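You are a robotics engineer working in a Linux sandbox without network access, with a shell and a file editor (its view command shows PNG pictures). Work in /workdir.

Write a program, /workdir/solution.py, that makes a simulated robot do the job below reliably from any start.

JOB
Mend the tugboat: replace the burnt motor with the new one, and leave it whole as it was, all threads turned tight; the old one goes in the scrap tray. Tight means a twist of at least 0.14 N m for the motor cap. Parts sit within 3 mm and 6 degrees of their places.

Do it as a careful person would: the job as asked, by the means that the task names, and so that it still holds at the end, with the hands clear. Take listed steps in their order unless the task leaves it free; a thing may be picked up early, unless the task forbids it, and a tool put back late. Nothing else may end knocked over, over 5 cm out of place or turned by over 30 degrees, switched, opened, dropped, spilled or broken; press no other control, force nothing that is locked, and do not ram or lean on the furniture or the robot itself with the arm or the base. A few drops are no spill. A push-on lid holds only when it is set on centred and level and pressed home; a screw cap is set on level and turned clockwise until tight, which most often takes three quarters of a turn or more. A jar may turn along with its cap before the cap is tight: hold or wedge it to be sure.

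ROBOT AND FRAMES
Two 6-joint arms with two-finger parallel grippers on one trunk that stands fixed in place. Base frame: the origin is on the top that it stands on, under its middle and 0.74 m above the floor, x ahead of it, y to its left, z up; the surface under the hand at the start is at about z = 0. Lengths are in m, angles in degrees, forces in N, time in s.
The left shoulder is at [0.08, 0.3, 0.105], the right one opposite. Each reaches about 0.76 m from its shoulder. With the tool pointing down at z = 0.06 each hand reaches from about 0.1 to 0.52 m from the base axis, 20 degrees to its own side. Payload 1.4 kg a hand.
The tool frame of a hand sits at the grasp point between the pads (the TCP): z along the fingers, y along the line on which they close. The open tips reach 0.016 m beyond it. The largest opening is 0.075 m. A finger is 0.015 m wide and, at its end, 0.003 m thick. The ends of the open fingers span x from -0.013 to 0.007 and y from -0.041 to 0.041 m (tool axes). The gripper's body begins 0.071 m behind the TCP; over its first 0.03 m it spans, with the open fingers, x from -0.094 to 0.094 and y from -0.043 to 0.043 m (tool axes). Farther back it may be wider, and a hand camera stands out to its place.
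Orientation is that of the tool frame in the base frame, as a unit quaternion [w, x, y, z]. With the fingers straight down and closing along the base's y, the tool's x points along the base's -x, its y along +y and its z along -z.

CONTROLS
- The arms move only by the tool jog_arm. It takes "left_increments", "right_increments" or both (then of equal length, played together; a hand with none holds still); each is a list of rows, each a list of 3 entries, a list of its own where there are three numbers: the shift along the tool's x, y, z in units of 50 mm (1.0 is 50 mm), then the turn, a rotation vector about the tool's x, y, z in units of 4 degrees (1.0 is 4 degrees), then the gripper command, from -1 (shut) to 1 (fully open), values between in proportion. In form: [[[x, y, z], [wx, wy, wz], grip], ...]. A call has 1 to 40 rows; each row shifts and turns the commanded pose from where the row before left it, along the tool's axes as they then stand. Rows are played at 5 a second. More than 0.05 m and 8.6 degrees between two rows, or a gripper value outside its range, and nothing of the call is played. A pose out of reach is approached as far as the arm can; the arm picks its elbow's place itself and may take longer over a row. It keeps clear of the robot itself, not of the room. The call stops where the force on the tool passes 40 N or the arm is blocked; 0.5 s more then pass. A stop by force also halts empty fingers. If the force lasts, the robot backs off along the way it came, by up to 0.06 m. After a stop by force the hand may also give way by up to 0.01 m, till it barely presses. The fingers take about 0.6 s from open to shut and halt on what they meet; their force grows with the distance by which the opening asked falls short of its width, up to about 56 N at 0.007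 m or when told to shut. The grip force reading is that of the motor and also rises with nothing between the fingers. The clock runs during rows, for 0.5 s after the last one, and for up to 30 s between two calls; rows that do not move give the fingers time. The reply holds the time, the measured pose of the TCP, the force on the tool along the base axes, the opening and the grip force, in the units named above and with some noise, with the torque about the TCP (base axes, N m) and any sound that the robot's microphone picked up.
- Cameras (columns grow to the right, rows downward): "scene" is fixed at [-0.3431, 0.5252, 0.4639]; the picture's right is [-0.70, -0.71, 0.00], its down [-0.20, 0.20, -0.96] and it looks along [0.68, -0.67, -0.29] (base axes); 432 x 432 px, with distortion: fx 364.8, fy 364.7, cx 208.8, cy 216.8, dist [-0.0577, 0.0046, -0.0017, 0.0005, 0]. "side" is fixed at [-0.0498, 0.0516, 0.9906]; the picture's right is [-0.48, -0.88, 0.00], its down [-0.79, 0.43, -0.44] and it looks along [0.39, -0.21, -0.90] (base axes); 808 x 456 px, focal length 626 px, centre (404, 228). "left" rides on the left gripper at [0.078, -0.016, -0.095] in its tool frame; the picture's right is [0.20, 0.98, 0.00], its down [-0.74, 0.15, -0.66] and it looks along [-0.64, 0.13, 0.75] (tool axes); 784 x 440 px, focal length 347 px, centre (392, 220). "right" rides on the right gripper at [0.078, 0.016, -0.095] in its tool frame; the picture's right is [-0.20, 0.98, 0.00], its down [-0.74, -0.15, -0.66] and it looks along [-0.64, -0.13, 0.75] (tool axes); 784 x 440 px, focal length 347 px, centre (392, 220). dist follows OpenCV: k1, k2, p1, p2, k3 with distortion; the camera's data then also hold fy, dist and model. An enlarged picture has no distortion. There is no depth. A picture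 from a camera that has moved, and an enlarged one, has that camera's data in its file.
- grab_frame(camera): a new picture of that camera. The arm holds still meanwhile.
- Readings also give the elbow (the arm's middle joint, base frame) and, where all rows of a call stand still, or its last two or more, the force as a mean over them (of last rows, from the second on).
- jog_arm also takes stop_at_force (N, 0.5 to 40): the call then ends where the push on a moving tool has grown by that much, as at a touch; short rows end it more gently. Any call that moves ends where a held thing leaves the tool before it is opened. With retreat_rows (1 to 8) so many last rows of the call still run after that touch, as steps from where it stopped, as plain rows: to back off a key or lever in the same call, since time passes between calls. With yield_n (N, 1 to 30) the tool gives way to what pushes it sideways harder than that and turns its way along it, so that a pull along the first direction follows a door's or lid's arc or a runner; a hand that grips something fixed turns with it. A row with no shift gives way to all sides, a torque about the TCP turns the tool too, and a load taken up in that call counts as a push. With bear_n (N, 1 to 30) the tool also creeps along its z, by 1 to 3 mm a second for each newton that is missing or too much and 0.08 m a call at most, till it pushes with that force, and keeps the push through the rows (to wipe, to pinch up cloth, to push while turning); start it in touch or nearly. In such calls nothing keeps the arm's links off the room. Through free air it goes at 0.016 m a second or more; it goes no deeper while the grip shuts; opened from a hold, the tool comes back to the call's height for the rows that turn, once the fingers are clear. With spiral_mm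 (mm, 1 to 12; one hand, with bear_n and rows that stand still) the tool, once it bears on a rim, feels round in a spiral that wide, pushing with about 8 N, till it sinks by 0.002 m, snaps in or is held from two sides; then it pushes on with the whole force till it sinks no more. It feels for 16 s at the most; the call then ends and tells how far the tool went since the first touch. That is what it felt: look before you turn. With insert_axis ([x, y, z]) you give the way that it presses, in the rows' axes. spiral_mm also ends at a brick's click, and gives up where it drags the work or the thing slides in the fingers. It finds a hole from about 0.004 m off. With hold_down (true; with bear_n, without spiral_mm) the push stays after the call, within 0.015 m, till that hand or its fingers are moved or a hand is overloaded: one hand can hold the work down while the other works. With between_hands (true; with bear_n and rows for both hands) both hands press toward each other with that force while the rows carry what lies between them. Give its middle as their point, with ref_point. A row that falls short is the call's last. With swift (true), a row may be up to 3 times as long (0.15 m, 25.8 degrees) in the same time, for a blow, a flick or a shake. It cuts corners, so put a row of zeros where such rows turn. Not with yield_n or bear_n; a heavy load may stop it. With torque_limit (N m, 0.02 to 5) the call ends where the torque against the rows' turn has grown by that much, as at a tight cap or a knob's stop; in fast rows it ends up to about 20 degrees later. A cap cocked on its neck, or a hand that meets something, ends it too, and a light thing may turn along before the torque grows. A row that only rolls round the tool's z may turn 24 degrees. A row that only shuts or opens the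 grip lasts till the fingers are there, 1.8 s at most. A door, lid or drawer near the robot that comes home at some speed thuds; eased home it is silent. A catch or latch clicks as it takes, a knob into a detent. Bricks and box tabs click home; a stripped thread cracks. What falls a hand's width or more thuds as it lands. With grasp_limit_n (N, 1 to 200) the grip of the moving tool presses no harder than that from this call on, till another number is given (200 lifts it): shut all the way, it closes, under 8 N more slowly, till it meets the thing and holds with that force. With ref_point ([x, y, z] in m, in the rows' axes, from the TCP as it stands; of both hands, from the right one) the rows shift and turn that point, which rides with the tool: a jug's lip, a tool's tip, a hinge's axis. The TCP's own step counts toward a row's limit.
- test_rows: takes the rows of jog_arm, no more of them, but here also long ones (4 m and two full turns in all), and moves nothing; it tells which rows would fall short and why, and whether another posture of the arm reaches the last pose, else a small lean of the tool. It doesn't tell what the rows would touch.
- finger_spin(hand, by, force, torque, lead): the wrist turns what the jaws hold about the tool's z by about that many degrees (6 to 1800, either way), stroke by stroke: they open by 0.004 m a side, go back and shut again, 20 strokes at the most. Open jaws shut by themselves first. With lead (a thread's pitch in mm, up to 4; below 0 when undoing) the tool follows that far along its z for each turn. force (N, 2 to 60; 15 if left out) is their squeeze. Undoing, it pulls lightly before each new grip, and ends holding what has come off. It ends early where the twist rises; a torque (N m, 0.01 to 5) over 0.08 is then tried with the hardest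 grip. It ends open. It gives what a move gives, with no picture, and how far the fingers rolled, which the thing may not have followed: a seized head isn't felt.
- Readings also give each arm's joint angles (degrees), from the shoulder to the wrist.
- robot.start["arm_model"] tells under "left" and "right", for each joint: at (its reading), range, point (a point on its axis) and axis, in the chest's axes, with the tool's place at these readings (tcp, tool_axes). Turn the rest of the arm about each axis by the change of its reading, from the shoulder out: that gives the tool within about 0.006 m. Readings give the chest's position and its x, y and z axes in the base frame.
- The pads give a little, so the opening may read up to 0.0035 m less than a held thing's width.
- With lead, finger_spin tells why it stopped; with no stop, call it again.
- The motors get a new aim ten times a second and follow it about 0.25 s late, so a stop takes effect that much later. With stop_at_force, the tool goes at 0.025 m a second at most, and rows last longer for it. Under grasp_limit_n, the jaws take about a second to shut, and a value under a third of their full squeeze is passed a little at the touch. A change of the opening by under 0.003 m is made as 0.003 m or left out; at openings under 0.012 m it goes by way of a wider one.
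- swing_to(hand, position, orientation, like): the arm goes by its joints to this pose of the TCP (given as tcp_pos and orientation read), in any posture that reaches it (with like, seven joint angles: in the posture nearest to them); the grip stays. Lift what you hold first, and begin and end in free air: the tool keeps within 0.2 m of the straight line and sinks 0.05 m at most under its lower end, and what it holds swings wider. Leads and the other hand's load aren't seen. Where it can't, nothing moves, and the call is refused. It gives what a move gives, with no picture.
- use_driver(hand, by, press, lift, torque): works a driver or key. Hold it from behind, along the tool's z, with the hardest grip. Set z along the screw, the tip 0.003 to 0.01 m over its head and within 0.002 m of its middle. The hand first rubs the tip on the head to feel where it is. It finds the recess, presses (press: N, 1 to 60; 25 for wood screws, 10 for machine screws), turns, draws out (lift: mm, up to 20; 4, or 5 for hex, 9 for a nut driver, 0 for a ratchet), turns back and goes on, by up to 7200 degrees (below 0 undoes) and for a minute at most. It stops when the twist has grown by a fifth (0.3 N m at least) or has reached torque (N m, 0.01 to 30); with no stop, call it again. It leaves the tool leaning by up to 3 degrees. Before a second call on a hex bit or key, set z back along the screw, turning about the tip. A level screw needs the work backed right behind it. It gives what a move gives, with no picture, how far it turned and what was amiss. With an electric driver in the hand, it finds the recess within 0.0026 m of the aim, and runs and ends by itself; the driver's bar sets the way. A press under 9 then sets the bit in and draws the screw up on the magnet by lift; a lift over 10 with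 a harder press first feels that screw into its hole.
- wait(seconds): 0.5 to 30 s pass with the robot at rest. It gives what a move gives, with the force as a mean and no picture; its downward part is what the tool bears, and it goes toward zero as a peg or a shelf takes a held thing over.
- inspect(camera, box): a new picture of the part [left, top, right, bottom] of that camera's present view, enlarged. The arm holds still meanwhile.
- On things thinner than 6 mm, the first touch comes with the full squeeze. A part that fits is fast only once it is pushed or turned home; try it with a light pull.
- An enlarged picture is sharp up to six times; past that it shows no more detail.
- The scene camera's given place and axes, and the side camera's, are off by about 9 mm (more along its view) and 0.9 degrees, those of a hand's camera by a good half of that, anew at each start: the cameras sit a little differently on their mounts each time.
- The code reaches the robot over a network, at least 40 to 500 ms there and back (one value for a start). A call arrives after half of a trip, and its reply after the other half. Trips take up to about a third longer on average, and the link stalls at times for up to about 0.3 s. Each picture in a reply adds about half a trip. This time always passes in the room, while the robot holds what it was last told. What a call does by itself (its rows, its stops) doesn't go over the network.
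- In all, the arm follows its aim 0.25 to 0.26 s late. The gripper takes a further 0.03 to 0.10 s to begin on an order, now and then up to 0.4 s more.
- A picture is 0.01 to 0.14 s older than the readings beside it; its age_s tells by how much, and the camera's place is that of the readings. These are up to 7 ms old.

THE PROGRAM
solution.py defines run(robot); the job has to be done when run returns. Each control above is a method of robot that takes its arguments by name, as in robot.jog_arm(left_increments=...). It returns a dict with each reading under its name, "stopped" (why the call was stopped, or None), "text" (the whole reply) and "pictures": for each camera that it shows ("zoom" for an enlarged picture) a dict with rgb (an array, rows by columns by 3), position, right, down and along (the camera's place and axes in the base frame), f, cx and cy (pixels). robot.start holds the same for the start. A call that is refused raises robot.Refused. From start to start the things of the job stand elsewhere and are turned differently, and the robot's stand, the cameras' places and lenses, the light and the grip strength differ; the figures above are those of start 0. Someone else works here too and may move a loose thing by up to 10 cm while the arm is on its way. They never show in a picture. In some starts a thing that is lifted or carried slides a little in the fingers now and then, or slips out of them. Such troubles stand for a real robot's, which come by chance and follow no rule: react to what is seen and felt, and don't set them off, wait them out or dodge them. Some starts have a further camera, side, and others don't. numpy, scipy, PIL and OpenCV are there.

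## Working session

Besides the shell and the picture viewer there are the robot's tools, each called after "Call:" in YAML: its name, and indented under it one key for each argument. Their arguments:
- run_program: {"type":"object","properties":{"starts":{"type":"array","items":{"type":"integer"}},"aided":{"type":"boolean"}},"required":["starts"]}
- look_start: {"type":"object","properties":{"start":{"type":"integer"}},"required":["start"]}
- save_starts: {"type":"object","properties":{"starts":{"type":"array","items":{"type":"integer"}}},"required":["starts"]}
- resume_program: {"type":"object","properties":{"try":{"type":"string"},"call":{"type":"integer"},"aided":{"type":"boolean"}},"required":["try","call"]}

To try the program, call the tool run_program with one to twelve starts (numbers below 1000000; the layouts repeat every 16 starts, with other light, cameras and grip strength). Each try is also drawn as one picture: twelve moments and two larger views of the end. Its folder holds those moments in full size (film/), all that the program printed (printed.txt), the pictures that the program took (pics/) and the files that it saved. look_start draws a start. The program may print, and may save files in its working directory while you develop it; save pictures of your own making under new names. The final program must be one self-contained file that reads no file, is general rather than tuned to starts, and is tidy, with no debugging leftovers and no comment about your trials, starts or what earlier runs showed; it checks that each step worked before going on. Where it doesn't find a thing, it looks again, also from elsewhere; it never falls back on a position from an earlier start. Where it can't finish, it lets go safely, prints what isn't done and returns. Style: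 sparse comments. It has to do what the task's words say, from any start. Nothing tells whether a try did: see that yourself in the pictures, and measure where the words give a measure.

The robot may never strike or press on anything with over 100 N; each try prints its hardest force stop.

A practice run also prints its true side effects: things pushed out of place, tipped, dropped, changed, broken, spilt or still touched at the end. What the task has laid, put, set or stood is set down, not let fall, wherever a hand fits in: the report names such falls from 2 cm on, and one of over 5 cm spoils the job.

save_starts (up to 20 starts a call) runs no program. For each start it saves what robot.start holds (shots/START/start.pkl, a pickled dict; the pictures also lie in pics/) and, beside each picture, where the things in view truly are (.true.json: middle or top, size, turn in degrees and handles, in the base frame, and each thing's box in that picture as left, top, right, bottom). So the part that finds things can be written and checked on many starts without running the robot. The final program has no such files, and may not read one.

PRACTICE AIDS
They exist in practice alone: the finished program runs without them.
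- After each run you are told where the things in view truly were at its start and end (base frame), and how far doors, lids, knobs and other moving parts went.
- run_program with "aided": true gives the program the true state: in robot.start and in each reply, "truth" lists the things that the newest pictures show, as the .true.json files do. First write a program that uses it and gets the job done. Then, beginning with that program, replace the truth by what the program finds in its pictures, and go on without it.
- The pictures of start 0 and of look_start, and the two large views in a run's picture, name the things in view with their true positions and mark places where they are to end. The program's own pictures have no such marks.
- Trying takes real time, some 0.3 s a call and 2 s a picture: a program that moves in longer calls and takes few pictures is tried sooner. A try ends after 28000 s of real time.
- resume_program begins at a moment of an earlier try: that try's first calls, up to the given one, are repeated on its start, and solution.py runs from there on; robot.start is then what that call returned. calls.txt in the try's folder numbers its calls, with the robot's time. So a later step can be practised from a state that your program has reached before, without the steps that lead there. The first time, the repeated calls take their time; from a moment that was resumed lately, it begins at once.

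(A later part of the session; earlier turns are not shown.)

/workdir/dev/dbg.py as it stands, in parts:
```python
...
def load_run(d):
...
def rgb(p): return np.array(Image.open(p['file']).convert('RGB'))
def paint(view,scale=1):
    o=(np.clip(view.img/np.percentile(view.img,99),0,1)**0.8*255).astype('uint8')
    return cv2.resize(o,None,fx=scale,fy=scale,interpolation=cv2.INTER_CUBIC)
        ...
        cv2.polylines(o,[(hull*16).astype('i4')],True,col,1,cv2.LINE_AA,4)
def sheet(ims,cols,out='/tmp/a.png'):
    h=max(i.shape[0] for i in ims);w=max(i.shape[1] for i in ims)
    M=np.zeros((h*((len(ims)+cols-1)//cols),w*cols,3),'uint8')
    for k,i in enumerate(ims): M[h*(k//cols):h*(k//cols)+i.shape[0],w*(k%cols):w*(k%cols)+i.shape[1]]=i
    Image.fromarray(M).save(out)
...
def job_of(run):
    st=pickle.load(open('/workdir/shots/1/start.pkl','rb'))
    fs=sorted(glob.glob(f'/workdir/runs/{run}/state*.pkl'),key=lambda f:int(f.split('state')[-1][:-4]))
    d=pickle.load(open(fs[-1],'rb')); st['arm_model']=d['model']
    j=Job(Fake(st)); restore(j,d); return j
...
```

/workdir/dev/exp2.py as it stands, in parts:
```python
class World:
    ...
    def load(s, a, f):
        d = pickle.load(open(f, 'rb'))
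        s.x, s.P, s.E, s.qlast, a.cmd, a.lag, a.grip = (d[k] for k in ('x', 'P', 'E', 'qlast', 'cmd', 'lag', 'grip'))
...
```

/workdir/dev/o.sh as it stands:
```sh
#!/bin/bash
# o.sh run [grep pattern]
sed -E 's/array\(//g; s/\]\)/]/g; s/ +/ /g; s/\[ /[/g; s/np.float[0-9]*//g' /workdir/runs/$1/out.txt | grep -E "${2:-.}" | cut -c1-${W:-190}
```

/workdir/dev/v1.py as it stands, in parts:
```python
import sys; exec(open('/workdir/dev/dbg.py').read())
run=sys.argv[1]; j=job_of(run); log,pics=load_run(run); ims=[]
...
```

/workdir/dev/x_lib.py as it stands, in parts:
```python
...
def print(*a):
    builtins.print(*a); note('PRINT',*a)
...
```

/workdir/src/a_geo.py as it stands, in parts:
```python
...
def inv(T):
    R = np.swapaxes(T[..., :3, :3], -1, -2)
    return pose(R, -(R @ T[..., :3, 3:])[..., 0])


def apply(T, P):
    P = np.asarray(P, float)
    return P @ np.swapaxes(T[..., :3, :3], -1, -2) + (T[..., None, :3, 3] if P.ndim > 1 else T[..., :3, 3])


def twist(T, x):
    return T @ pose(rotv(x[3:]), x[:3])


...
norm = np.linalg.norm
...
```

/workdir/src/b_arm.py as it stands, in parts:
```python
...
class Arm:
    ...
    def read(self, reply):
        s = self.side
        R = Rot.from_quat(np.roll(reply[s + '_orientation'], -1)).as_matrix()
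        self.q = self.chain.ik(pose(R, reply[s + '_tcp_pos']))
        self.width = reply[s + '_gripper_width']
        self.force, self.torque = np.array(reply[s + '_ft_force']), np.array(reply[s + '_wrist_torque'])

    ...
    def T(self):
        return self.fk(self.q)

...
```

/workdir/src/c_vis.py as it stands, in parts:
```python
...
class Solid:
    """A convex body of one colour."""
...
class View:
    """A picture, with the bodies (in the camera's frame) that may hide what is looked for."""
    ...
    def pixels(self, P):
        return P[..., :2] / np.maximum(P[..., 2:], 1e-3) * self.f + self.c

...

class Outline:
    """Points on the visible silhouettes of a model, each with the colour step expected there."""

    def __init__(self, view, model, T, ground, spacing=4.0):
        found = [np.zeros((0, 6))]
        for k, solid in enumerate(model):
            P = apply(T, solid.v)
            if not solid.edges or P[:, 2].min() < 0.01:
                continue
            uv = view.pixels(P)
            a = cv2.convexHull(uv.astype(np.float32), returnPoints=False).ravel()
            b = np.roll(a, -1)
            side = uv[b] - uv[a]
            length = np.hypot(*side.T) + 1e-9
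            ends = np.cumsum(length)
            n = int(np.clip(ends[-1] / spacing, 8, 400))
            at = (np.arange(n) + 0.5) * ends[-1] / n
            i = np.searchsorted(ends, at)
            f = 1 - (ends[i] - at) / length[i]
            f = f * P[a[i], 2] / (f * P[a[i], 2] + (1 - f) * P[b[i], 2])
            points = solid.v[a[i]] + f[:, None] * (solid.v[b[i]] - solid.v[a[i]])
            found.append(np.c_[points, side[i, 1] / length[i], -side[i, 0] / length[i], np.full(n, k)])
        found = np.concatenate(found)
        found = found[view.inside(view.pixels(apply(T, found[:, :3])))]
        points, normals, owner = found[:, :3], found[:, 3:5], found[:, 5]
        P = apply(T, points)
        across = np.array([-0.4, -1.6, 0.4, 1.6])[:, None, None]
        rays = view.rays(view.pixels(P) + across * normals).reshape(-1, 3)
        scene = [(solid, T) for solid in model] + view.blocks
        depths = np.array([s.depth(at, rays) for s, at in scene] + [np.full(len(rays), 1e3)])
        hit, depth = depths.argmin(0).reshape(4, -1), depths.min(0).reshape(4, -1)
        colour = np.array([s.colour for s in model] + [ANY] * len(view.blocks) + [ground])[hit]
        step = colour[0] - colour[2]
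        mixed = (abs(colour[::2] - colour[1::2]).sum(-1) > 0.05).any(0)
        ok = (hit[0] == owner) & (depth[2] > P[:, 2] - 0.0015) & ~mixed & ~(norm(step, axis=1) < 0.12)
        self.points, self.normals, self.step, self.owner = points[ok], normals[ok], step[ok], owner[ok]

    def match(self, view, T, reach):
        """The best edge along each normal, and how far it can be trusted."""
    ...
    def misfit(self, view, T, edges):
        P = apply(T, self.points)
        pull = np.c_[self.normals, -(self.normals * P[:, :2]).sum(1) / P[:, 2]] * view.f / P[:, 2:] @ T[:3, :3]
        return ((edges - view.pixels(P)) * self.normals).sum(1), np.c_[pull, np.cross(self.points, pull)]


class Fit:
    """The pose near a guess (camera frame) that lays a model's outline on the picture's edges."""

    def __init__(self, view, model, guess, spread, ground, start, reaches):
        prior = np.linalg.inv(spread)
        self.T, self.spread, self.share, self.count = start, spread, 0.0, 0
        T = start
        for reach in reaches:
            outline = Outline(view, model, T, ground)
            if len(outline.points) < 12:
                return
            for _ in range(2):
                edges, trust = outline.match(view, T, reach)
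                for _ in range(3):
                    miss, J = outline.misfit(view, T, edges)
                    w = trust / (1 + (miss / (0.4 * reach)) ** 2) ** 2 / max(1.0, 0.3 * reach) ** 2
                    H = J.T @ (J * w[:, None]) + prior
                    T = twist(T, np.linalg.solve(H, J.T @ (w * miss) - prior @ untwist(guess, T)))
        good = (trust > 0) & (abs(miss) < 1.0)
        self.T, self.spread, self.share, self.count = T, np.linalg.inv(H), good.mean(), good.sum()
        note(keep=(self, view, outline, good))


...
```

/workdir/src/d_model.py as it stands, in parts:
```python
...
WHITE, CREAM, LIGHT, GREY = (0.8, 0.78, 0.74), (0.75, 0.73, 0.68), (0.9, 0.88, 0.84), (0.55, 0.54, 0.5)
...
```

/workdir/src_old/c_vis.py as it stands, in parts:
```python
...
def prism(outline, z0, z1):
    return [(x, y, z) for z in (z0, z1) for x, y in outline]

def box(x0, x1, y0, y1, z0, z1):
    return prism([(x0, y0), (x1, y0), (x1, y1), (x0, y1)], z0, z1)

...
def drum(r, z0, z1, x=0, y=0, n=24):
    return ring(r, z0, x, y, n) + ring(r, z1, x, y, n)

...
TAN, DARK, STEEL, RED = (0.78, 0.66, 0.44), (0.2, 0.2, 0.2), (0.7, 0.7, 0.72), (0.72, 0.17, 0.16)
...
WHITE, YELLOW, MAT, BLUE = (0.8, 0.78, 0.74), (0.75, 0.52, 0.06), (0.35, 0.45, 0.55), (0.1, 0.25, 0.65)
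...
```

```bash
cd /workdir; cat > dev/ba2.py <<'E'
exec(open('/workdir/dev/dbg.py').read())
import inspect,sys
src=open('/workdir/src/c_vis.py').read(); src=src[src.index('class Outline'):src.index('class Fit')]
src=src.replace("np.zeros((0, 6))","np.zeros((0, 9))").replace("np.full(n, k)]","np.full(n, k), a[i], b[i], f]").replace("self.points, self.normals, self.step, self.owner =","self.ab = found[ok, 6:]; self.points, self.normals, self.step, self.owner =")
exec(src)
def load_views(name):
    V=pickle.load(open(name,'rb'))
    for v in V:
        v['img']=rgb(v); v['blocks']=[(Solid(b*1000),T) for b,T in v['blocks']]
    return V
def mkview(v): return View(np.float32(v['img'])*v['gain'],v['f'],v['c'],v['blocks'])
def bundle(V,build,par,fixed=(),its=5,reaches=(4,3,3,2,2,2,2,2),ground=MAT,prior=0.3):
    names=[k for k in par if k not in fixed]; par=dict(par); p0=dict(par)
    for it in range(its):
        reach=reaches[it]; model=build(**par)
        dv=[[ (b.v-a.v)/0.01 for a,b in zip(model,build(**dict(par,**{k:par[k]+0.01})))] for k in names]
        H=np.eye(len(names))*prior; g=prior*np.array([p0[k]-par[k] for k in names]); keep=[]; sh=[]
        for v in V:
            view=mkview(v); T=v['T']; o=Outline(view,model,T,ground); edges,trust=o.match(view,T,reach)
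            miss,J=o.misfit(view,T,edges); w=trust/(1+(miss/(0.4*reach))**2)**2
            K=np.zeros((len(miss),len(names)))
            for s in np.unique(o.owner).astype(int):
                m=o.owner==s; a,b,f=o.ab[m].T; a=a.astype(int); b=b.astype(int)
                for i in range(len(names)):
                    d=dv[i][s]; K[m,i]=(J[m,:3]*(d[a]*(1-f[:,None])+d[b]*f[:,None])).sum(1)
            A=J.T@(J*w[:,None])+np.diag([1e3]*3+[30]*3); B=J.T@(K*w[:,None]); Ai=np.linalg.inv(A)
            H+=K.T@(K*w[:,None])-B.T@Ai@B; g+=K.T@(w*miss)-B.T@Ai@(J.T@(w*miss)); keep.append((Ai,B,J.T@(w*miss)))
            good=(trust>0)&(abs(miss)<1); sh.append(good.mean()); v['last']=(o.points,good,o.owner,miss,trust)
        x=np.linalg.solve(H,g)
        for k,d in zip(names,x): par[k]+=d
        for v,(Ai,B,r) in zip(V,keep): v['T']=twist(v['T'],Ai@(r-B@x))
        print(it,'share',np.round(np.percentile(sh,[0,25,50,75]),2),flush=True)
    sd=np.sqrt(np.diag(np.linalg.inv(H)))
    print(' '.join(f'{k}={par[k]:.2f}({par[k]-p0[k]:+.2f}±{s:.2f})' for k,s in zip(names,sd)))
    own=np.concatenate([v['last'][2] for v in V]); good=np.concatenate([v['last'][1] for v in V])
    print({int(k):(int((own==k).sum()),round(good[own==k].mean(),2)) for k in np.unique(own)})
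    return par
def show(v,width=784):
    view=mkview(v); scale=width/view.size[0]; o=paint(view,scale); pts,good=v['last'][:2]
    for p,g in zip(view.pixels(apply(v['T'],pts)),good):
        cv2.circle(o,tuple(((p+0.5)*scale*16-8).astype(int)),20,(0,255,0) if g else (255,0,255),-1,cv2.LINE_AA,4)
    return o
E
cat > /tmp/t.py <<'E'
exec(open('/workdir/dev/ba2.py').read())
half = [(-90.8, 15.7), (-85.2, 27.8), (-72, 35.4), (-30, 37.4), (20.2, 37.4), (52, 33.4), (77.5, 21.6), (95.3, 5.8)]
par=dict(bow=98.6,rw=2.85,rz0=40,rz1=43.9,px=112.1,py=55.8,pz=9.9,cr=20.2,cz=54.8,nr=16.2,nz=64.7,br=12.55,x0=29.5,x1=32,y0=20.4,y1=22.9,kz=47.8,
 sx=106.6,sy=50.3,sr=3.7,sz=11.6,a0=-56.3,a1=50.3,aw=6,ay0=32.1,ay1=50.2,az0=45.5,az1=48.6,b0=-72.4,b1=76.5,bR=4.1,bz0=52.1,bz1=54.1,ox=0,oy=0,kx=0)
for i,(x,y) in enumerate(half): par[f'hx{i}']=x; par[f'hy{i}']=y
def build(**p):
    globals().update({'_'+k:v for k,v in p.items()})
    half=[(p[f'hx{i}'],p[f'hy{i}']) for i in range(8)]
    deck = np.array([(x, -y) for x, y in half] + [(_bow, 0)] + half[::-1])
    out = (np.roll(deck, -1, 0) - deck) @ [[0, -1], [1, 0]]
    out /= norm(out, axis=1)[:, None]
    rail = deck + _rw * (out + np.roll(out, 1, 0)) / (1 + (out * np.roll(out, 1, 0)).sum(1))[:, None]
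    parts = [Solid(box(_ox-_px, _ox+_px, _oy-_py, _oy+_py, 0, _pz), STEEL),
             Solid(prism(deck, 43, 44), TAN), Solid(prism(rail, _rz0, _rz1), DARK),
             Solid(prism(rail * 0.97, 39, 40) + prism(rail * [0.8, 0.5], 14, 15), RED, False),
             Solid(drum(_cr, 44, _cz), WHITE), Solid(drum(_nr, _nz-0.3, _nz), (1, 0.98, 0.94)),
             Solid(drum(_br, _nz, _nz+0.02), GREY)]
    for s in (-1, 1):
        parts += [Solid(box(_kx+s * _x0, _kx+s * _x1, -_y0, _y0, 44, _kz), LIGHT),
                  Solid(box(_kx-_x0, _kx+_x0, s * _y0, s * _y1, 44, _kz), LIGHT)]
        parts += [Solid(drum(_sr, _pz, _sz, _ox+x, _oy+s * _sy, 12), DARK) for x in (-_sx, _sx)]
        for x in (_a0, _a1):
            parts += [Solid(box(x - _aw, x + _aw, s * _ay0, s * _ay1, _az0, _az1), STEEL),
                      Solid(box(x - _aw, x + _aw, s * 42, s * _ay1, _pz, _az0), STEEL, False)]
    for x in (_b0, _b1):
        parts += [Solid(drum(_bR, _bz0, _bz1, x, 0, 12), DARK), Solid(drum(3, 44, _bz0, x, 0, 8), DARK, False)]
    return parts
V=load_views('/workdir/dev/boatviews.pkl')
for run in ('031_start3','031_start6','031_start7'):
    W=[v for v in V if v['run']==run][::2]; print(run)
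    bundle(W,build,par,fixed=('rz1','px','ay1'),its=6)
sheet([show(v,1568)[:600,400:1300] for v in (V[6],V[8],V[40],V[56])if 'last' in v],2)
E
time python3 /tmp/t.py
```

```text
031_start3
0 share [0.56 0.69 0.77 0.85]
1 share [0.64 0.78 0.84 0.87]
2 share [0.66 0.81 0.87 0.88]
3 share [0.68 0.82 0.87 0.89]
4 share [0.68 0.82 0.86 0.89]
5 share [0.68 0.81 0.86 0.89]
bow=98.53(-0.07±0.27) rw=2.98(+0.13±0.02) rz0=40.74(+0.74±0.18) py=55.94(+0.14±0.05) pz=9.69(-0.21±0.12) cr=20.08(-0.12±0.08) cz=55.46(+0.66±0.60) nr=16.47(+0.27±0.07) nz=64.83(+0.13±0.16) br=12.43(-0.12±0.11) x0=28.66(-0.84±0.06) x1=31.92(-0.08±0.06) y0=20.32(-0.08±0.05) y1=23.06(+0.16±0.05) kz=48.55(+0.75±0.09) sx=106.67(+0.07±0.11) sy=50.45(+0.15±0.10) sr=3.68(-0.02±0.08) sz=11.79(+0.19±0.21) a0=-56.43(-0.13±0.10) a1=50.15(-0.15±0.14) aw=5.89(-0.11±0.04) ay0=32.46(+0.36±0.09) az0=44.99(-0.51±0.18) az1=48.88(+0.28±0.09) b0=-72.47(-0.07±0.11) b1=76.51(+0.01±0.26) bR=4.32(+0.22±0.06) bz0=53.87(+1.77±0.23) bz1=53.87(-0.23±0.13) ox=-0.21(-0.21±0.15) oy=0.07(+0.07±0.06) kx=-0.32(-0.32±0.09) hx0=-90.79(+0.01±0.13) hy0=15.87(+0.17±0.19) hx1=-85.18(+0.02±0.18) hy1=27.99(+0.19±0.15) hx2=-71.96(+0.04±0.22) hy2=35.54(+0.14±0.08) hx3=-30.44(-0.44±0.85) hy3=37.47(+0.07±0.05) hx4=19.90(-0.30±0.56) hy4=37.42(+0.02±0.06) hx5=51.78(-0.22±0.50) hy5=33.42(+0.02±0.14) hx6=77.73(+0.23±0.41) hy6=21.48(-0.12±0.26) hx7=95.11(-0.19±0.51) hy7=5.99(+0.19±0.50)
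{0: (857, 0.95), 1: (1236, 1.0), 2: (1443, 0.91), 4: (377, 0.56), 5: (141, 0.75), 6: (72, 0.65), 7: (521, 0.84), 8: (493, 0.59), 9: (37, 1.0), 10: (50, 1.0), 11: (206, 0.72), 13: (171, 0.79), 15: (215, 0.53), 16: (397, 0.68), 17: (20, 1.0), 18: (31, 1.0), 19: (241, 0.67), 21: (134, 0.72), 23: (100, 0.99), 25: (31, 1.0)}
031_start6
0 share [0.48 0.65 0.66 0.71]
1 share [0.6  0.8  0.81 0.85]
2 share [0.61 0.81 0.82 0.83]
3 share [0.62 0.81 0.82 0.84]
4 share [0.63 0.79 0.82 0.83]
5 share [0.64 0.77 0.82 0.84]
bow=98.27(-0.33±0.16) rw=2.77(-0.08±0.03) rz0=40.20(+0.20±0.16) py=55.41(-0.39±0.07) pz=9.71(-0.19±0.10) cr=20.16(-0.04±0.07) cz=55.82(+1.02±0.42) nr=16.47(+0.27±0.06) nz=64.99(+0.29±0.11) br=11.85(-0.70±0.10) x0=28.62(-0.88±0.05) x1=32.16(+0.16±0.05) y0=19.73(-0.67±0.06) y1=23.17(+0.27±0.05) kz=47.80(-0.00±0.09) sx=106.58(-0.02±0.08) sy=50.31(+0.01±0.09) sr=3.81(+0.11±0.07) sz=11.23(-0.37±0.19) a0=-56.44(-0.14±0.12) a1=50.18(-0.12±0.10) aw=6.02(+0.02±0.04) ay0=32.05(-0.05±0.10) az0=44.93(-0.57±0.19) az1=48.53(-0.07±0.09) b0=-72.27(+0.13±0.16) b1=76.30(-0.20±0.11) bR=4.27(+0.17±0.07) bz0=53.78(+1.68±0.13) bz1=53.96(-0.14±0.25) ox=-0.12(-0.12±0.16) oy=0.14(+0.14±0.07) kx=0.05(+0.05±0.07) hx0=-90.75(+0.05±0.16) hy0=15.63(-0.07±0.32) hx1=-85.08(+0.12±0.19) hy1=28.00(+0.20±0.16) hx2=-72.02(-0.02±0.28) hy2=35.46(+0.06±0.12) hx3=-30.61(-0.61±1.35) hy3=37.28(-0.12±0.08) hx4=19.85(-0.35±0.63) hy4=37.21(-0.19±0.08) hx5=51.67(-0.33±0.42) hy5=33.33(-0.07±0.17) hx6=77.24(-0.26±0.25) hy6=21.52(-0.08±0.17) hx7=94.86(-0.44±0.26) hy7=5.93(+0.13±0.24)
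{0: (777, 0.65), 1: (1064, 0.99), 2: (1575, 0.93), 4: (413, 0.41), 5: (284, 0.61), 6: (116, 0.72), 7: (271, 0.65), 8: (615, 0.91), 9: (80, 0.9), 10: (11, 0.91), 11: (189, 0.74), 13: (103, 0.83), 15: (479, 0.75), 16: (344, 0.58), 17: (17, 0.76), 18: (110, 0.95), 19: (122, 0.67), 21: (255, 0.65), 23: (68, 1.0), 25: (118, 0.98)}
031_start7
0 share [0.61 0.63 0.66 0.71]
1 share [0.72 0.73 0.79 0.87]
2 share [0.74 0.75 0.82 0.87]
3 share [0.73 0.75 0.83 0.87]
4 share [0.74 0.75 0.83 0.87]
5 share [0.73 0.75 0.82 0.87]
bow=98.46(-0.14±0.32) rw=2.66(-0.19±0.03) rz0=40.36(+0.36±0.20) py=55.59(-0.21±0.08) pz=9.69(-0.21±0.13) cr=20.23(+0.03±0.07) cz=55.26(+0.46±0.24) nr=16.63(+0.43±0.07) nz=65.14(+0.44±0.12) br=11.69(-0.86±0.14) x0=28.42(-1.08±0.07) x1=32.00(+0.00±0.07) y0=20.06(-0.34±0.06) y1=22.74(-0.16±0.07) kz=48.52(+0.72±0.08) sx=106.95(+0.35±0.18) sy=50.37(+0.07±0.13) sr=3.61(-0.09±0.11) sz=11.50(-0.10±0.22) a0=-56.35(-0.05±0.11) a1=50.42(+0.12±0.20) aw=6.04(+0.04±0.04) ay0=32.10(-0.00±0.12) az0=44.82(-0.68±0.20) az1=48.57(-0.03±0.10) b0=-72.47(-0.07±0.12) b1=75.91(-0.59±0.30) bR=4.16(+0.06±0.06) bz0=53.77(+1.67±0.18) bz1=53.83(-0.27±0.11) ox=-0.27(-0.27±0.16) oy=0.07(+0.07±0.11) kx=-0.40(-0.40±0.08) hx0=-90.89(-0.09±0.15) hy0=15.78(+0.08±0.14) hx1=-85.20(+0.00±0.16) hy1=27.85(+0.05±0.14) hx2=-71.97(+0.03±0.22) hy2=35.39(-0.01±0.11) hx3=-30.07(-0.07±1.17) hy3=37.36(-0.04±0.08) hx4=21.06(+0.86±0.89) hy4=37.24(-0.16±0.10) hx5=52.06(+0.06±0.74) hy5=33.39(-0.01±0.18) hx6=77.64(+0.14±0.44) hy6=21.59(-0.01±0.29) hx7=95.08(-0.22±0.59) hy7=5.98(+0.18±0.56)
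{0: (500, 0.81), 1: (937, 0.99), 2: (1400, 0.85), 4: (375, 0.72), 5: (297, 0.53), 6: (106, 0.87), 7: (486, 0.87), 8: (557, 0.65), 10: (84, 0.99), 11: (124, 0.86), 13: (171, 0.85), 15: (182, 0.64), 16: (246, 0.75), 17: (18, 0.67), 18: (9, 1.0), 19: (278, 0.53), 21: (73, 0.71), 23: (115, 1.0), 25: (41, 0.93)}
real	0m42.962s
user	0m53.932s
sys	0m0.555s
```

```bash
cd /workdir; for r in 3 6 7; do dev/o.sh 031_start$r ' eye |choose|clasp (burnt|new)' | cut -c1-110; done; cat > /tmp/t.py <<'E'
exec(open('/workdir/dev/dbg.py').read())
for run in('031_start6','031_start7','031_start3'):
  j=job_of(run); log,pics=load_run(run); prev=None
  for l in log:
    r=l['r']
    if 'left_tcp_pos' not in r: continue
    if l['kw'].get('grasp_limit_n',200)<100 and l['n']>125 and l['n']<240:
        s=[k for k in l['kw'] if 'incr' in k][0].split('_')[0]
        print(run,l['n'],s,(np.array(r[s+'_tcp_pos'])-prev[s+'_tcp_pos'])*1e3,r[s+'_gripper_width'],np.array(r[s+'_ft_force'])-prev[s+'_ft_force'],np.array(r[s+'_joint angles'])-prev[s+'_joint angles'])
    prev=r
E
python3 /tmp/t.py; dev/o.sh 031_start7 | sed -n '/burnt motor in the tray/,$p' | grep -E 'steer|clasp|measure' | head -24 | cut -c1-90
```

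```text
[8] eye right 0.8 179 [6.14 2.37 -7.46 -9.04 -4.51 5.15]
[13] eye left 0.8 163 [-4.27 1.81 -2.06 4.24 -6.12 -3.8 ]
[19] choose cabin left 0 0 1.2 0.9 24
[129] choose burnt motor left 4 1 1.1 0.7 1
[140] clasp burnt motor 0.0227 0.024 TRUE 140 [0.397, 0.09, 0.063] 0 [0.046, 0.081]
[150] choose new motor left 14 4 1.5 0.5 1
[168] clasp new motor 0.0229 0.024 TRUE 168 [0.329, 0.026, 0.018] 1 [0.0, 0.035]
[189] choose cap left 23 0 1.3 0.7 1
[327] choose cabin left 0 0 1.0 0.3 1
[8] eye right 0.76 176 [-0.3 -1.07 -9.74 7.89 11.95 -4.14]
[19] eye left 0.79 173 [8.71 -2.08 -4.07 0.01 -0.48 -0.34]
[22] choose cabin left 0 0 0.9 0.6 72
[153] choose burnt motor right 9 2 1.4 1.0 1
[174] clasp burnt motor 0.0316 0.024 TRUE 174 [0.297, -0.01, 0.063] 0 [0.046, 0.081]
[177] choose burnt motor right 9 2 1.1 0.8 1
[191] clasp burnt motor 0.0316 0.0241 TRUE 191 [0.297, -0.01, 0.063] 0 [0.046, 0.081]
[194] choose burnt motor right 9 2 1.1 0.8 1
[211] clasp burnt motor 0.0316 0.024 TRUE 211 [0.297, -0.01, 0.063] 0 [0.046, 0.081]
[214] choose burnt motor right 9 2 1.1 0.8 1
[231] clasp burnt motor 0.023 0.0241 TRUE 231 [0.297, -0.01, 0.063] 0 [0.046, 0.081]
[241] choose new motor right 3 1 1.1 0.4 1
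[255] clasp new motor 0.0228 0.024 TRUE 255 [0.306, 0.181, 0.018] 0 [0.0, 0.035]
[321] choose cap right 5 0 1.3 0.7 1
[8] eye right 0.79 165 [-3.89 0.83 -3.74 -0.99 -1.86 0.19]
[14] eye left 0.82 144 [-7.24 -5.28 8.19 -2.11 -4.02 0.68]
[16] choose cabin left 0 0 0.8 0.5 72
[129] choose burnt motor left 2 1 1.2 0.7 1
[143] clasp burnt motor 0.0318 0.0241 TRUE 143 [0.297, 0.04, 0.063] 0 [0.046, 0.081]
[146] choose burnt motor left 4 1 1.2 0.7 1
[157] clasp burnt motor 0.0318 0.0242 TRUE 157 [0.297, 0.04, 0.063] 0 [0.046, 0.081]
[160] choose burnt motor left 2 1 1.2 0.7 1
[174] clasp burnt motor 0.0315 0.0242 TRUE 174 [0.297, 0.04, 0.063] 0 [0.046, 0.081]
[177] choose burnt motor left 4 1 1.2 0.7 1
[188] clasp burnt motor 0.0318 0.024 TRUE 188 [0.297, 0.04, 0.063] 0 [0.046, 0.081]
[191] choose burnt motor left 2 1 1.2 0.7 1
[202] clasp burnt motor 0.0318 0.024 TRUE 202 [0.297, 0.04, 0.063] 0 [0.046, 0.081]
[205] choose burnt motor left 4 1 1.2 0.7 1
[216] clasp burnt motor 0.0318 0.024 TRUE 216 [0.297, 0.04, 0.063] 0 [0.046, 0.081]
[219] choose burnt motor left 2 1 1.2 0.7 1
[233] clasp burnt motor 0.0228 0.024 TRUE 233 [0.297, 0.04, 0.063] 0 [0.046, 0.081]
031_start6 141 left [-0.4 -0.1 -2.4] 0.0382 [0.3 0.1 0.5] [ 0.   0.1  0.   0.4 -0.5 -0.1 -0.1]
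031_start6 174 right [-0.4  0.2 -0.8] 0.0316 [0.8 1.1 3.1] [ 0.   0.1  0.   0.  -0.1  0.   0. ]
031_start6 191 right [ 0.2  0.2 -0.4] 0.0316 [ 0.9 -0.3  0.5] [ 0.1  0.   0.   0.2 -0.3  0.2  0. ]
031_start6 211 right [-0.5  0.2 -0.4] 0.0316 [-0.2  0.3  1.7] [ 0.   0.1  0.   0.   0.  -0.2  0. ]
031_start6 231 right [-0.2  0.  -0.3] 0.023 [-1.2 -1.2  1.3] [0.  0.  0.  0.  0.  0.1 0. ]
031_start7 143 left [ 0.3  0.4 -0.8] 0.0318 [-2.9  0.9  0.6] [ 0.   0.1  0.   0.  -0.1  0.1  0.1]
031_start7 157 left [ 0.3  0.4 -1.3] 0.0318 [-0.6  0.6  2.4] [ 0.1  0.   0.   0.4 -0.4  0.1 -0.2]
031_start7 174 left [-0.9  0.  -0.6] 0.0315 [-1.2  0.6  1.6] [-0.2  0.   0.   0.1  0.  -0.7 -0.2]
031_start7 188 left [-0.5 -0.8 -0.3] 0.0318 [-1.3 -0.5  1.8] [ 0.1  0.   0.   0.1 -0.2 -0.1  0. ]
031_start7 202 left [ 0.   0.1 -0.2] 0.0318 [-1.1 -0.3  3. ] [0. 0. 0. 0. 0. 0. 0.]
031_start7 216 left [ 0.  -0.1 -0.2] 0.0318 [-0.3 -0.8  0.7] [ 0.   0.   0.   0.1 -0.1  0.1  0.1]
031_start7 233 left [ 0.5 -0.3 -0.3] 0.0228 [-1.5  2.1  1.3] [-0.2  0.   0.   0.1 -0.2 -0.3 -0.1]
031_start3 140 left [ 0.4 -0.6 -0.4] 0.0227 [0.  0.1 1.1] [ 0.   0.1  0.   0.1 -0.2  0.   0.2]
031_start3 168 left [0.3 0.1 0.2] 0.0229 [ 0.3 -0.8 -0.9] [-0.1  0.   0.  -0.1  0.   0.  -0.2]
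031_start3 207 left [-0.3  0.   0.1] 0.0383 [ 0.4  0.9 -0.1] [ 0.  -0.1  0.   0.   0.  -0.1 -0.1]
[133] measure burnt motor 0.78 97 [0.2 0.1 -0.4 -3.9 8.6 -0. ] TRUE 133 [0.297, 0.04, 0.06
[136] measure burnt motor 0.72 88 [0.3 0.2 -0.4 -3.8 3.2 -0.2] TRUE 136 [0.297, 0.04, 0.06
[136] steer burnt motor [1. -0.72 0.68] 0.3
[139] measure burnt motor 0.8 98 [0. -0.2 0.4 0.3 -2.4 -0.3] TRUE 139 [0.297, 0.04, 0.063]
[139] steer burnt motor [-0.1 1.09 -1.21] 0.3
[142] measure burnt motor 0.84 103 [0. 0.1 0.1 7.9 -0.5 0.1] TRUE 142 [0.297, 0.04, 0.063]
[142] steer burnt motor [0.22 1. -0.36] 0.2
[143] clasp burnt motor 0.0318 0.0241 TRUE 143 [0.297, 0.04, 0.063] 0 [0.046, 0.081]
[150] measure burnt motor 0.74 91 [-0.2 0.1 -0.3 -14.9 -0.7 0.5] TRUE 150 [0.297, 0.04, 0.
[153] measure burnt motor 0.78 93 [-0. 0.4 0. 1.2 -3.3 0.2] TRUE 153 [0.297, 0.04, 0.063] 
[153] steer burnt motor [-0.18 -0.29 0.01] 0.3
[156] measure burnt motor 0.83 101 [0.1 0.2 0. 3.5 -3.3 0. ] TRUE 156 [0.297, 0.04, 0.063]
[156] steer burnt motor [0.73 0.52 0.09] 0.4
[157] clasp burnt motor 0.0318 0.0242 TRUE 157 [0.297, 0.04, 0.063] 0 [0.046, 0.081]
[164] measure burnt motor 0.66 81 [0.3 -0.2 -0.7 3.3 8.5 -0.9] TRUE 164 [0.297, 0.04, 0.06
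[167] measure burnt motor 0.7 86 [0.2 0.1 0.1 -2.2 -1.6 -0.6] TRUE 167 [0.297, 0.04, 0.063
[167] steer burnt motor [-0.64 1.22 0.32] 0.4
[170] measure burnt motor 0.86 106 [-0. -0.4 0.5 6.7 -4.6 -0.6] TRUE 170 [0.297, 0.04, 0.0
[170] steer burnt motor [-0.82 0.02 0.26] 0.3
[173] measure burnt motor 0.82 99 [-0.1 -0. 0.2 1.8 3.1 0.1] TRUE 173 [0.297, 0.04, 0.063]
[173] steer burnt motor [-0.52 -1.05 -0.39] 0.3
[174] clasp burnt motor 0.0315 0.0242 TRUE 174 [0.297, 0.04, 0.063] 0 [0.046, 0.081]
[181] measure burnt motor 0.73 90 [-0.3 0.2 -0.3 -15.9 -1.8 0.4] TRUE 181 [0.297, 0.04, 0.
[184] measure burnt motor 0.74 89 [0. 0.5 0. -1.9 1.4 0.1] TRUE 184 [0.297, 0.04, 0.063] 0
```

```bash
cd /workdir; dev/o.sh 031_start6 | sed -n '/put the new motor in/,$p' | grep -vE 'see boat|robot:' | sed 's/TRUE.*\] \([0-9]*\) \[/T \1 [/; s/new motor/nm/' | cut -c1-110 | sed -n '8,200p' | grep -v measure; dev/o.sh 031_start7 | tail -22 | cut -c1-150
```

```text
[248] steer nm [3.88 1.5 4.79] 3.7
[250] see nm 0.76 193 [0.1 -0.3 0.5 1.5 2.1 103.7]
[250] steer nm [-0.02 0.2 4.12] 6.2
[252] see nm 0.77 196 [0.8 0.3 0.5 -2.3 -0.7 73.6]
[252] steer nm [1.26 0.2 7.63] 4.5
[254] see nm 0.8 204 [-1. -1.5 -1.7 -4.8 5.2 77.9]
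[254] steer nm [-0.01 -2.34 -0.54] 4.3
[255] clasp nm 0.0228 0.024 T 0 [0.0, 0.035]
[257] target nm 1.1 [305.69 -9.6 45.39]
[263] steer nm [-1.41 -0.17 -6.61] 1.6
[266] steer nm [-2.87 1.12 -2.45] 0.8
[269] steer nm [-1.65 1.34 -1.89] 0.3
[272] steer nm [-0.55 0.72 -0.09] 0.1
[275] steer nm [0.66 1.24 1.27] 0.3
[278] steer nm [-2.9 -2.21 -1.62] 0.5
[281] steer nm [-2.12 -1.78 -0.22] 0.3
[284] steer nm [-1.65 -1.44 -0.14] 0.3
[287] insert nm (0, 0) [2.66 0.89 14.44 0.79 -9.1 -1.2 ] [0.3 -0.1 0.7] T 0 [0.059, 0.095]
[290] steer nm [-1.64 -1.85 -0.23] 0.5
[293] steer nm [-1.24 -1.58 -0.13] 0.5
[296] steer nm [2.47 1.95 0.7 ] 0.8
[299] steer nm [1.87 1.43 0.15] 0.6
[302] insert nm (0, 0) [-1.6 -0.51 12.82 -0.57 5.67 -8.77] [-0.3 -0.9 -0.4] T 1 [0.058, 0.093]
[305] steer nm [1.77 -3.05 -1.78] 0.8
[308] steer nm [2.76 -1.73 0.03] 0.9
[311] steer nm [1.15 -1.12 -0.14] 0.7
[314] steer nm [0.09 0.59 1.85] 0.4
[317] insert nm (0.0008, 0.0) [-1.5 -1.74 0.37 -0.14 13.45 -4.27] [-0.5 0.2 0.9] T 1 [0.045, 0.081]
[321] seated nm [-1.16 -1.41 0.36 4.17 -1.41 -3.23] T 0 [0.046, 0.081]
[321] STEP set the cap on
[321] real 589 cpu 68
[321] choose cap right 5 0 1.3 0.7 1
[324] see cap 0.78 167 [-0.3 1.8 2.3 4.1 2.1 -4.1]
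[326] see cap 0.76 162 [-1. -0.3 0.4 -0.4 6.9 -35.2]
[326] steer cap [-1.85 1.4 -0.03] 2.0
[328] see cap 0.7 147 [0.7 0.5 -0.1 2.9 -7.2 -17.7]
[328] steer cap [-0.32 -1.36 0.44] 1.1
[330] see cap 0.71 148 [-0.1 0. 0. 7.2 -3.2 -15.8]
[330] steer cap [-0.75 0.49 0.55] 1.1
[331] clasp cap 0.0384 0.0392 T 0 [0.0, 0.029]
[333] target cap 0.8 [306. -9.19 55.98]
[339] steer cap [1.95 -1.27 0.62] 0.5
[342] steer cap [2.24 0.61 -0.58] 0.3
[345] steer cap [0.18 0.14 -2.82] 0.8
[348] steer cap [-1.08 0.55 -0.25] 0.3
[351] steer cap [-1.63 0.37 0.41] 0.6
[354] steer cap [-0.76 0.84 0.38] 0.6
[357] steer cap [-0.55 0.52 -3.33] 0.9
[360] insert cap (0, 0) [0.11 -0.93 8.03 5.92 0.08 -2.86] [-1.8 -3. -2.4] T 1 [0.063, 0.093]
[363] steer cap [-0.12 0.26 -0.65] 1.1
[366] steer cap [-0.75 -0.18 2.01] 1.7
[369] steer cap [-0.29 0.07 4.47] 0.9
[372] steer cap [-0.4 -0.09 4.52] 0.8
[375] insert cap (0, 0) [-0.1 -0.66 6.39 -0.5 -2.73 -1.56] [-0.2 -0.3 -0.3] T 0 [0.062, 0.091]
[379] seated cap [-0.29 -1.09 6.59 -5.42 -1.28 -1.52] T 0 [0.062, 0.091]
[379] STEP turn the cap tight
[379] real 663 cpu 78
[379] stroke 3.8 right -20.0 [45 240]
[382] unseen boat 0.5 228
[382] PRINT Trying again: the boat could not be made out.
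[384] stroke 3.8 right -20.0 [45 240]
[391] steer cap [-1.37 -1.46 -1.76] 0.6
[393] unseen boat 0.51 268
[393] PRINT Trying again: the boat could not be made out.
[395] stroke 3.8 right -20.0 [45 240]
[401] unseen boat 0.5 261
[401] PRINT Trying again: the boat could not be made out.
[403] PRINT Stopped: the cap could not be turned. Not done: turn the cap tight; put the cabin back.
[404] real 692 cpu 82
[232] measure burnt motor 0.88 105 [-0.1 -0.2 0.2 -0.4 3.3 0.2] TRUE 232 [0.297, 0.04, 0.063] 0 [0.046, 0.081]
[232] steer burnt motor [-0.21 0.32 -1.44] 0.2
[233] clasp burnt motor 0.0228 0.024 TRUE 233 [0.297, 0.04, 0.063] 0 [0.046, 0.081]
[235] measure burnt motor 0.88 153 [2.5 -0.1 -1.1 -8.1 11.5 -3.8] TRUE 235 [0.296, 0.042, 0.094] 1 [0.076, 0.111]
[235] target burnt motor 0.7 [233.11 -144.04 4.23]
[237] see tray 0.98 125 [-8.8 -10.4 4.1 -0.8 14.4 -13.9]
[238] measure burnt motor 0.92 159 [0.1 0.1 -0.1 2.3 0.6 -5.2] TRUE 238 [0.22, -0.142, 0.05] 1 [0.033, 0.068]
[240] robot: stopped in row 4 (left hand): the force on the tool changed by as much as was asked; the commanded pose now lies on the row's line, as fa
[240] set burnt motor [2.22 1.05 2.41 4.02 -11.75 -0.91] [-0.5 0.9 -0.4] TRUE 240 [0.231, -0.151, 0.022] 1 [0.004, 0.039]
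[243] see burnt motor 0.76 156 [0.4 0.6 4. -2.9 -1. 36. ]
[243] STEP put the new motor in
[243] real 461 cpu 43
[243] PRINT Trying again: no grasp was found for the new motor.
[244] PRINT Trying again: no grasp was found for the new motor.
[245] PRINT Trying again: no grasp was found for the new motor.
[246] PRINT Trying again: no grasp was found for the new motor.
[247] PRINT Trying again: no grasp was found for the new motor.
[248] PRINT Trying again: no grasp was found for the new motor.
[249] PRINT Trying again: no grasp was found for the new motor.
[250] PRINT Trying again: no grasp was found for the new motor.
[251] PRINT Stopped: the new motor could not be moved. Not done: put the new motor in; set the cap on; turn the cap tight; put the cabin back.
[252] real 535 cpu 78
```

```bash
cd /workdir; ls runs | sed 's/_start.*//' | uniq | tr '\n' ' '; grep -l spiral_mm runs/*/solution.py | head; grep -l bear_n runs/*/solution.py | head -20
```

```text
002 004 005 006 007 008 009 010 011 012 013 014 015 016 017 018 019 020 021 022 023 024 025 026 027 028 029 030 031 runs/020_start1/solution.py
runs/020_start1/solution.py
```

```bash
cd /workdir; ls runs/020_start1 runs/*/h.npy; grep -n -B3 -A6 'spiral_mm' runs/020_start1/solution.py | cut -c1-220 | tail -40; cut -c1-260 runs/020_start1/out.txt | tail -30
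```

```text
runs/021_start1/h.npy

runs/020_start1:
calls.txt
film
film.png
log.pkl
out.txt
pics
printed.txt
solution.py
state15.pkl
state28.pkl
585-    a.line(W(0.048),step=0.002,stop_at_force=5); look(); rel(); g.truth('new')
586-    a.line(W(0.063),step=0.004); a.settle(W(0.061,dx=0.002,dy=0.0015)); look(); rel()
587-    down=(a.tool[:3,:3].T@[0,0,-1]).tolist()
588:    a.send([],rest=10,bear_n=6,spiral_mm=4,insert_axis=down); print(g.last['text'][-400:]); look(); rel(); H=hand(); rel(); g.truth('new')
589-    a.send([],rest=3); a.fingers(0.04); rel(); w.zoom(w.B()[:3,3]+[0,0,0.07],80); g.truth('new'); w.save()
16  r t 519.3 p [ 287.4 -105.2   81.9] F [ 0.1 -1.   0.4] M [ 0.   -0.01  0.02] w 0.0228 35.1 stopped in row 7 (right hand): the force on the tool changed by as much as was asked; the commanded pose now lies on the row's line, as far along as the tool got
look 0.85 364 innov [ 0.6 -0.4  0.5] tool in boat [-3.9 -5.9 81.6] z axis [ 35.55 -27.15]
motor in boat [-0.15 -0.35 53.72] [ 0.31 -0.29]
truth [('new motor', [0.296, -0.11, 0.072], 86.0, 1, [0.055, 0.09])]
18  r t 521.8 p [ 287.1 -107.    90.4] F [-0.9 -0.7 -5.4] M [ 0.09 -0.15  0.05] w 0.0228 35.9 
19  r t 523.1 p [ 286.8 -108.9   89.5] F [-1.   7.2 -0.8] M [-0.07  0.07 -0.07] w 0.0228 36.0 
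20  r t 524.5 p [ 288.1 -108.4   88.9] F [-0.2  7.1 -0.5] M [-0.04  0.14 -0.08] w 0.0228 35.1 
21  r t 525.9 p [ 289.9 -106.4   90.1] F [-1.9  2.8 -4.1] M [-0.03  0.1  -0.1 ] w 0.0228 35.0 
look 0.88 371 innov [-1.3  1.2 -0.7] tool in boat [-3.9 -4.6 89.1] z axis [ 35.4  -26.92]
motor in boat [-0.27  0.76 61.15] [0.51 0.07]
23  r t 545.4 p [291.6 -97.8  84.4] F [ 0.  -7.3  8.1] M [-0.07  0.03  0.03] w 0.0228 35.3 the right tool went since the first touch: [-0.0001, 0.0002, 0.0002]
 0.03]
right_gripper_width: 0.0228
right_grip_force: 35.3
right_joint angles: [71.6, 24.5, 0.0, 112.2, 65.6, 143.3, -58.1]
right_elbow: [0.1009, -0.177, 0.3451]
right joints allow a turn about the tool's z of: [190.0, -50.0]
the right tool went since the first touch: [-0.0001, 0.0002, 0.0002]
chest position: [0.0, -0.0, 0.1052]
chest axes: [[1.0, 0.0, 0.0001], [0.0, 1.0, 0.0], [-0.0001, 0.0, 1.0]]
look 0.88 315 innov [ 2.5 -3.1  3.2] tool in boat [-10.3  -0.4  86.5] z axis [ 40.35 -27.76]
motor in boat [-5.17  8.5  59.79] [-3.03 -6.96]
locate 0.91 134 [  0.5    0.14   0.11   5.4  -21.28   0.  ]
motor in boat [-5.36  8.01 59.83] [-2.56 -5.8 ]
truth [('new motor', [0.303, -0.104, 0.078], 88.0, 7, [0.059, 0.097])]
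26  r t 548.0 p [291.7 -97.6  84.5] F [-2.2 -6.7  9.5] M [0.08 0.09 0.03] w 0.0228 35.4 
27  r t 549.8 p [291.3 -94.5  80.1] F [ 0.4 -6.6  7.5] M [-0.06  0.02  0.03] w 0.0399 0.3 
motor in boat [-8.91  7.54 55.33] [-1.46 -5.53]
truth [('new motor', [0.305, -0.105, 0.077], 88.0, 0, [0.06, 0.095])]
saved state at call 28
```

```bash
cd /workdir; for d in runs/*/h.npy; do echo $d; tail -32 $(dirname $d)/solution.py | cut -c1-200; break; done; cat dev/explib.py | head -40
```

```text
runs/021_start1/h.npy
        a=s.a
        pickle.dump(dict(x=s.x, P=s.P, E=a.eye, qlast=s.qlast, cmd=a.aim, lag=a.lag, grip=a.grip,**kw), open(f'state{s.g.n}.pkl', 'wb'))
        print('saved state at call', s.g.n)
    def load(s, f):
        d = pickle.load(open('/workdir/runs/'+f, 'rb')); a=s.a
        s.x, s.P, a.eye, s.qlast, a.aim, a.lag, a.grip = (d[k] for k in ('x', 'P', 'E', 'qlast', 'cmd', 'lag', 'grip'))
        a.offset=s.x[:6]+s.x[6:12]; return d
    def goto(s,T,**kw):
        a=s.a; q=a.joints(T); assert a.chain.room(q)>0,q
        n=int(abs(q-a.q).max()/6)+2
        return a.follow(np.linspace(a.q,q,n)[1:],learn=True,**kw)
def run(robot):
    g=Spy(robot)
    try: main(g)
    except Exception: print(traceback.format_exc())
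    g.dump()
def shrink(v,k):
    s=View.__new__(View); s.__dict__=dict(v.__dict__); s.img=cv2.resize(v.img,None,fx=1/k,fy=1/k,interpolation=cv2.INTER_AREA); s.h,s.w=s.img.shape[:2]
    s.soft=cv2.GaussianBlur(s.img,(0,0),0.7); s.f=v.f/k; s.c=(v.c+0.5)/k-0.5; return s
def locate(w,model,M,spread,mid=0.0176,half=90,reach=30,free=True):
    a=w.a; v=w.zoom((M@shift(z=mid))[:3,3],half); cam=a.tool@a.eye; T0=inv(cam)@M; s=shrink(v,4)
    f=Fit(s,model,T0,spread,start=slide(s,model,T0,reach=reach,ground=ANY) if reach else None,ground=ANY,spacing=3,reaches=(6,4,3,2))
    f=Fit(shrink(v,2),model,T0,spread,start=f.T,ground=ANY,spacing=4,reaches=(3,2,2))
    print('locate',round(f.share,2),f.count,untwist(T0,f.T)*1e3); return cam@f.T
def main(g):
    g.verbose=False
    a = Arm(g,'right'); w = World(g, a, [0.297, -0.11, -90])
    w.goto(pose(rz(60)@DOWN,[0.3,-0.33,0.1])); q0=a.q.copy(); out=[]
    seq=list(np.arange(0,2.41,0.15))+list(np.arange(2.25,-2.41,-0.15))+list(np.arange(-2.25,1.9,0.15))+[-2,-2,-2,2,2,2,-1.5,-2,-2.5,-3,1,1.5,2,2.5]
    for s in seq:
        a.send([q0+s*np.array([.4,1,-1,1,1,.6])],rest=2); out.append(np.r_[a.aim-q0,a.q-q0])
    np.save('h.npy',out)
import pickle, time, builtins
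_f=open('out.txt','w')
def print(*a):
    builtins.print(*a,file=_f,flush=True)

def quat_R(q):
    return Rot.from_quat([q[1], q[2], q[3], q[0]]).as_matrix()

class Rig:
    def __init__(s, robot):
        s.robot = robot; s.last = robot.start; s.log = []
        s.cmd = {h: s.meas(h) for h in ('left', 'right')}
        s.grip = {h: 1.0 for h in s.cmd}
        s.n = 0
    def meas(s, h):
        return pose(quat_R(s.last[h + '_orientation']), s.last[h + '_tcp_pos'])
    def call(s, name, tag='', **kw):
        t = time.time()
        r = getattr(s.robot, name)(**kw)
        s.n += 1
        if 'left_tcp_pos' in r: s.last = r
        d = {k: v for k, v in r.items() if k != 'pictures'}
        d['pictures'] = {c: {k: v for k, v in p.items() if k != 'rgb'} for c, p in (r.get('pictures') or {}).items()}
        s.log.append(dict(n=s.n, name=name, tag=tag, kw=kw, r=d, cmd={h: T.copy() for h, T in s.cmd.items()}, real=time.time() - t))
        pickle.dump(s.log, open('log.pkl', 'wb'))
        return r
    def rows(s, h, T, step=0.03, turn=7, grip=None, hold=0):
        g = s.grip[h] if grip is None else grip
        A = s.cmd[h]
        w = logr(A[:3, :3].T @ T[:3, :3]); d = T[:3, 3] - A[:3, 3]
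        n = int(max(1, np.ceil(np.linalg.norm(d) / step), np.ceil(np.degrees(np.linalg.norm(w)) / turn)))
        out = []
        for i in range(n):
            R = A[:3, :3] @ rotv(w * i / n)
            out.append([(R.T @ d / n / 0.05).tolist(), (np.degrees(w) / n / 4).tolist(), g])
        return out + [[[0, 0, 0], [0, 0, 0], g]] * hold
    def move(s, h, T, tag='', step=0.03, turn=7, grip=None, hold=0, **kw):
        rows = s.rows(h, T, step, turn, grip, hold)
        if grip is not None: s.grip[h] = grip
        s.cmd[h] = T.copy()
```

```bash
cd /workdir; cat > /tmp/t.py <<'E'
import numpy as np, matplotlib; matplotlib.use('Agg'); import matplotlib.pyplot as plt
h=np.load('/workdir/runs/021_start1/h.npy'); f,ax=plt.subplots(2,3,figsize=(15,8))
for i,a in enumerate(ax.ravel()):
    a.plot(h[:77,i],h[:77,6+i],'.-'); a.plot(h[77:,i],h[77:,6+i],'rx'); a.grid(); a.set_title(str(i))
plt.tight_layout(); plt.savefig('/tmp/a.png',dpi=90)
E
python3 /tmp/t.py
```

```text
Traceback (most recent call last):
  File "/tmp/t.py", line 1, in <module>
    import numpy as np, matplotlib; matplotlib.use('Agg'); import matplotlib.pyplot as plt
    ^^^^^^^^^^^^^^^^^^^^^^^^^^^^^^
ModuleNotFoundError: No module named 'matplotlib'
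```

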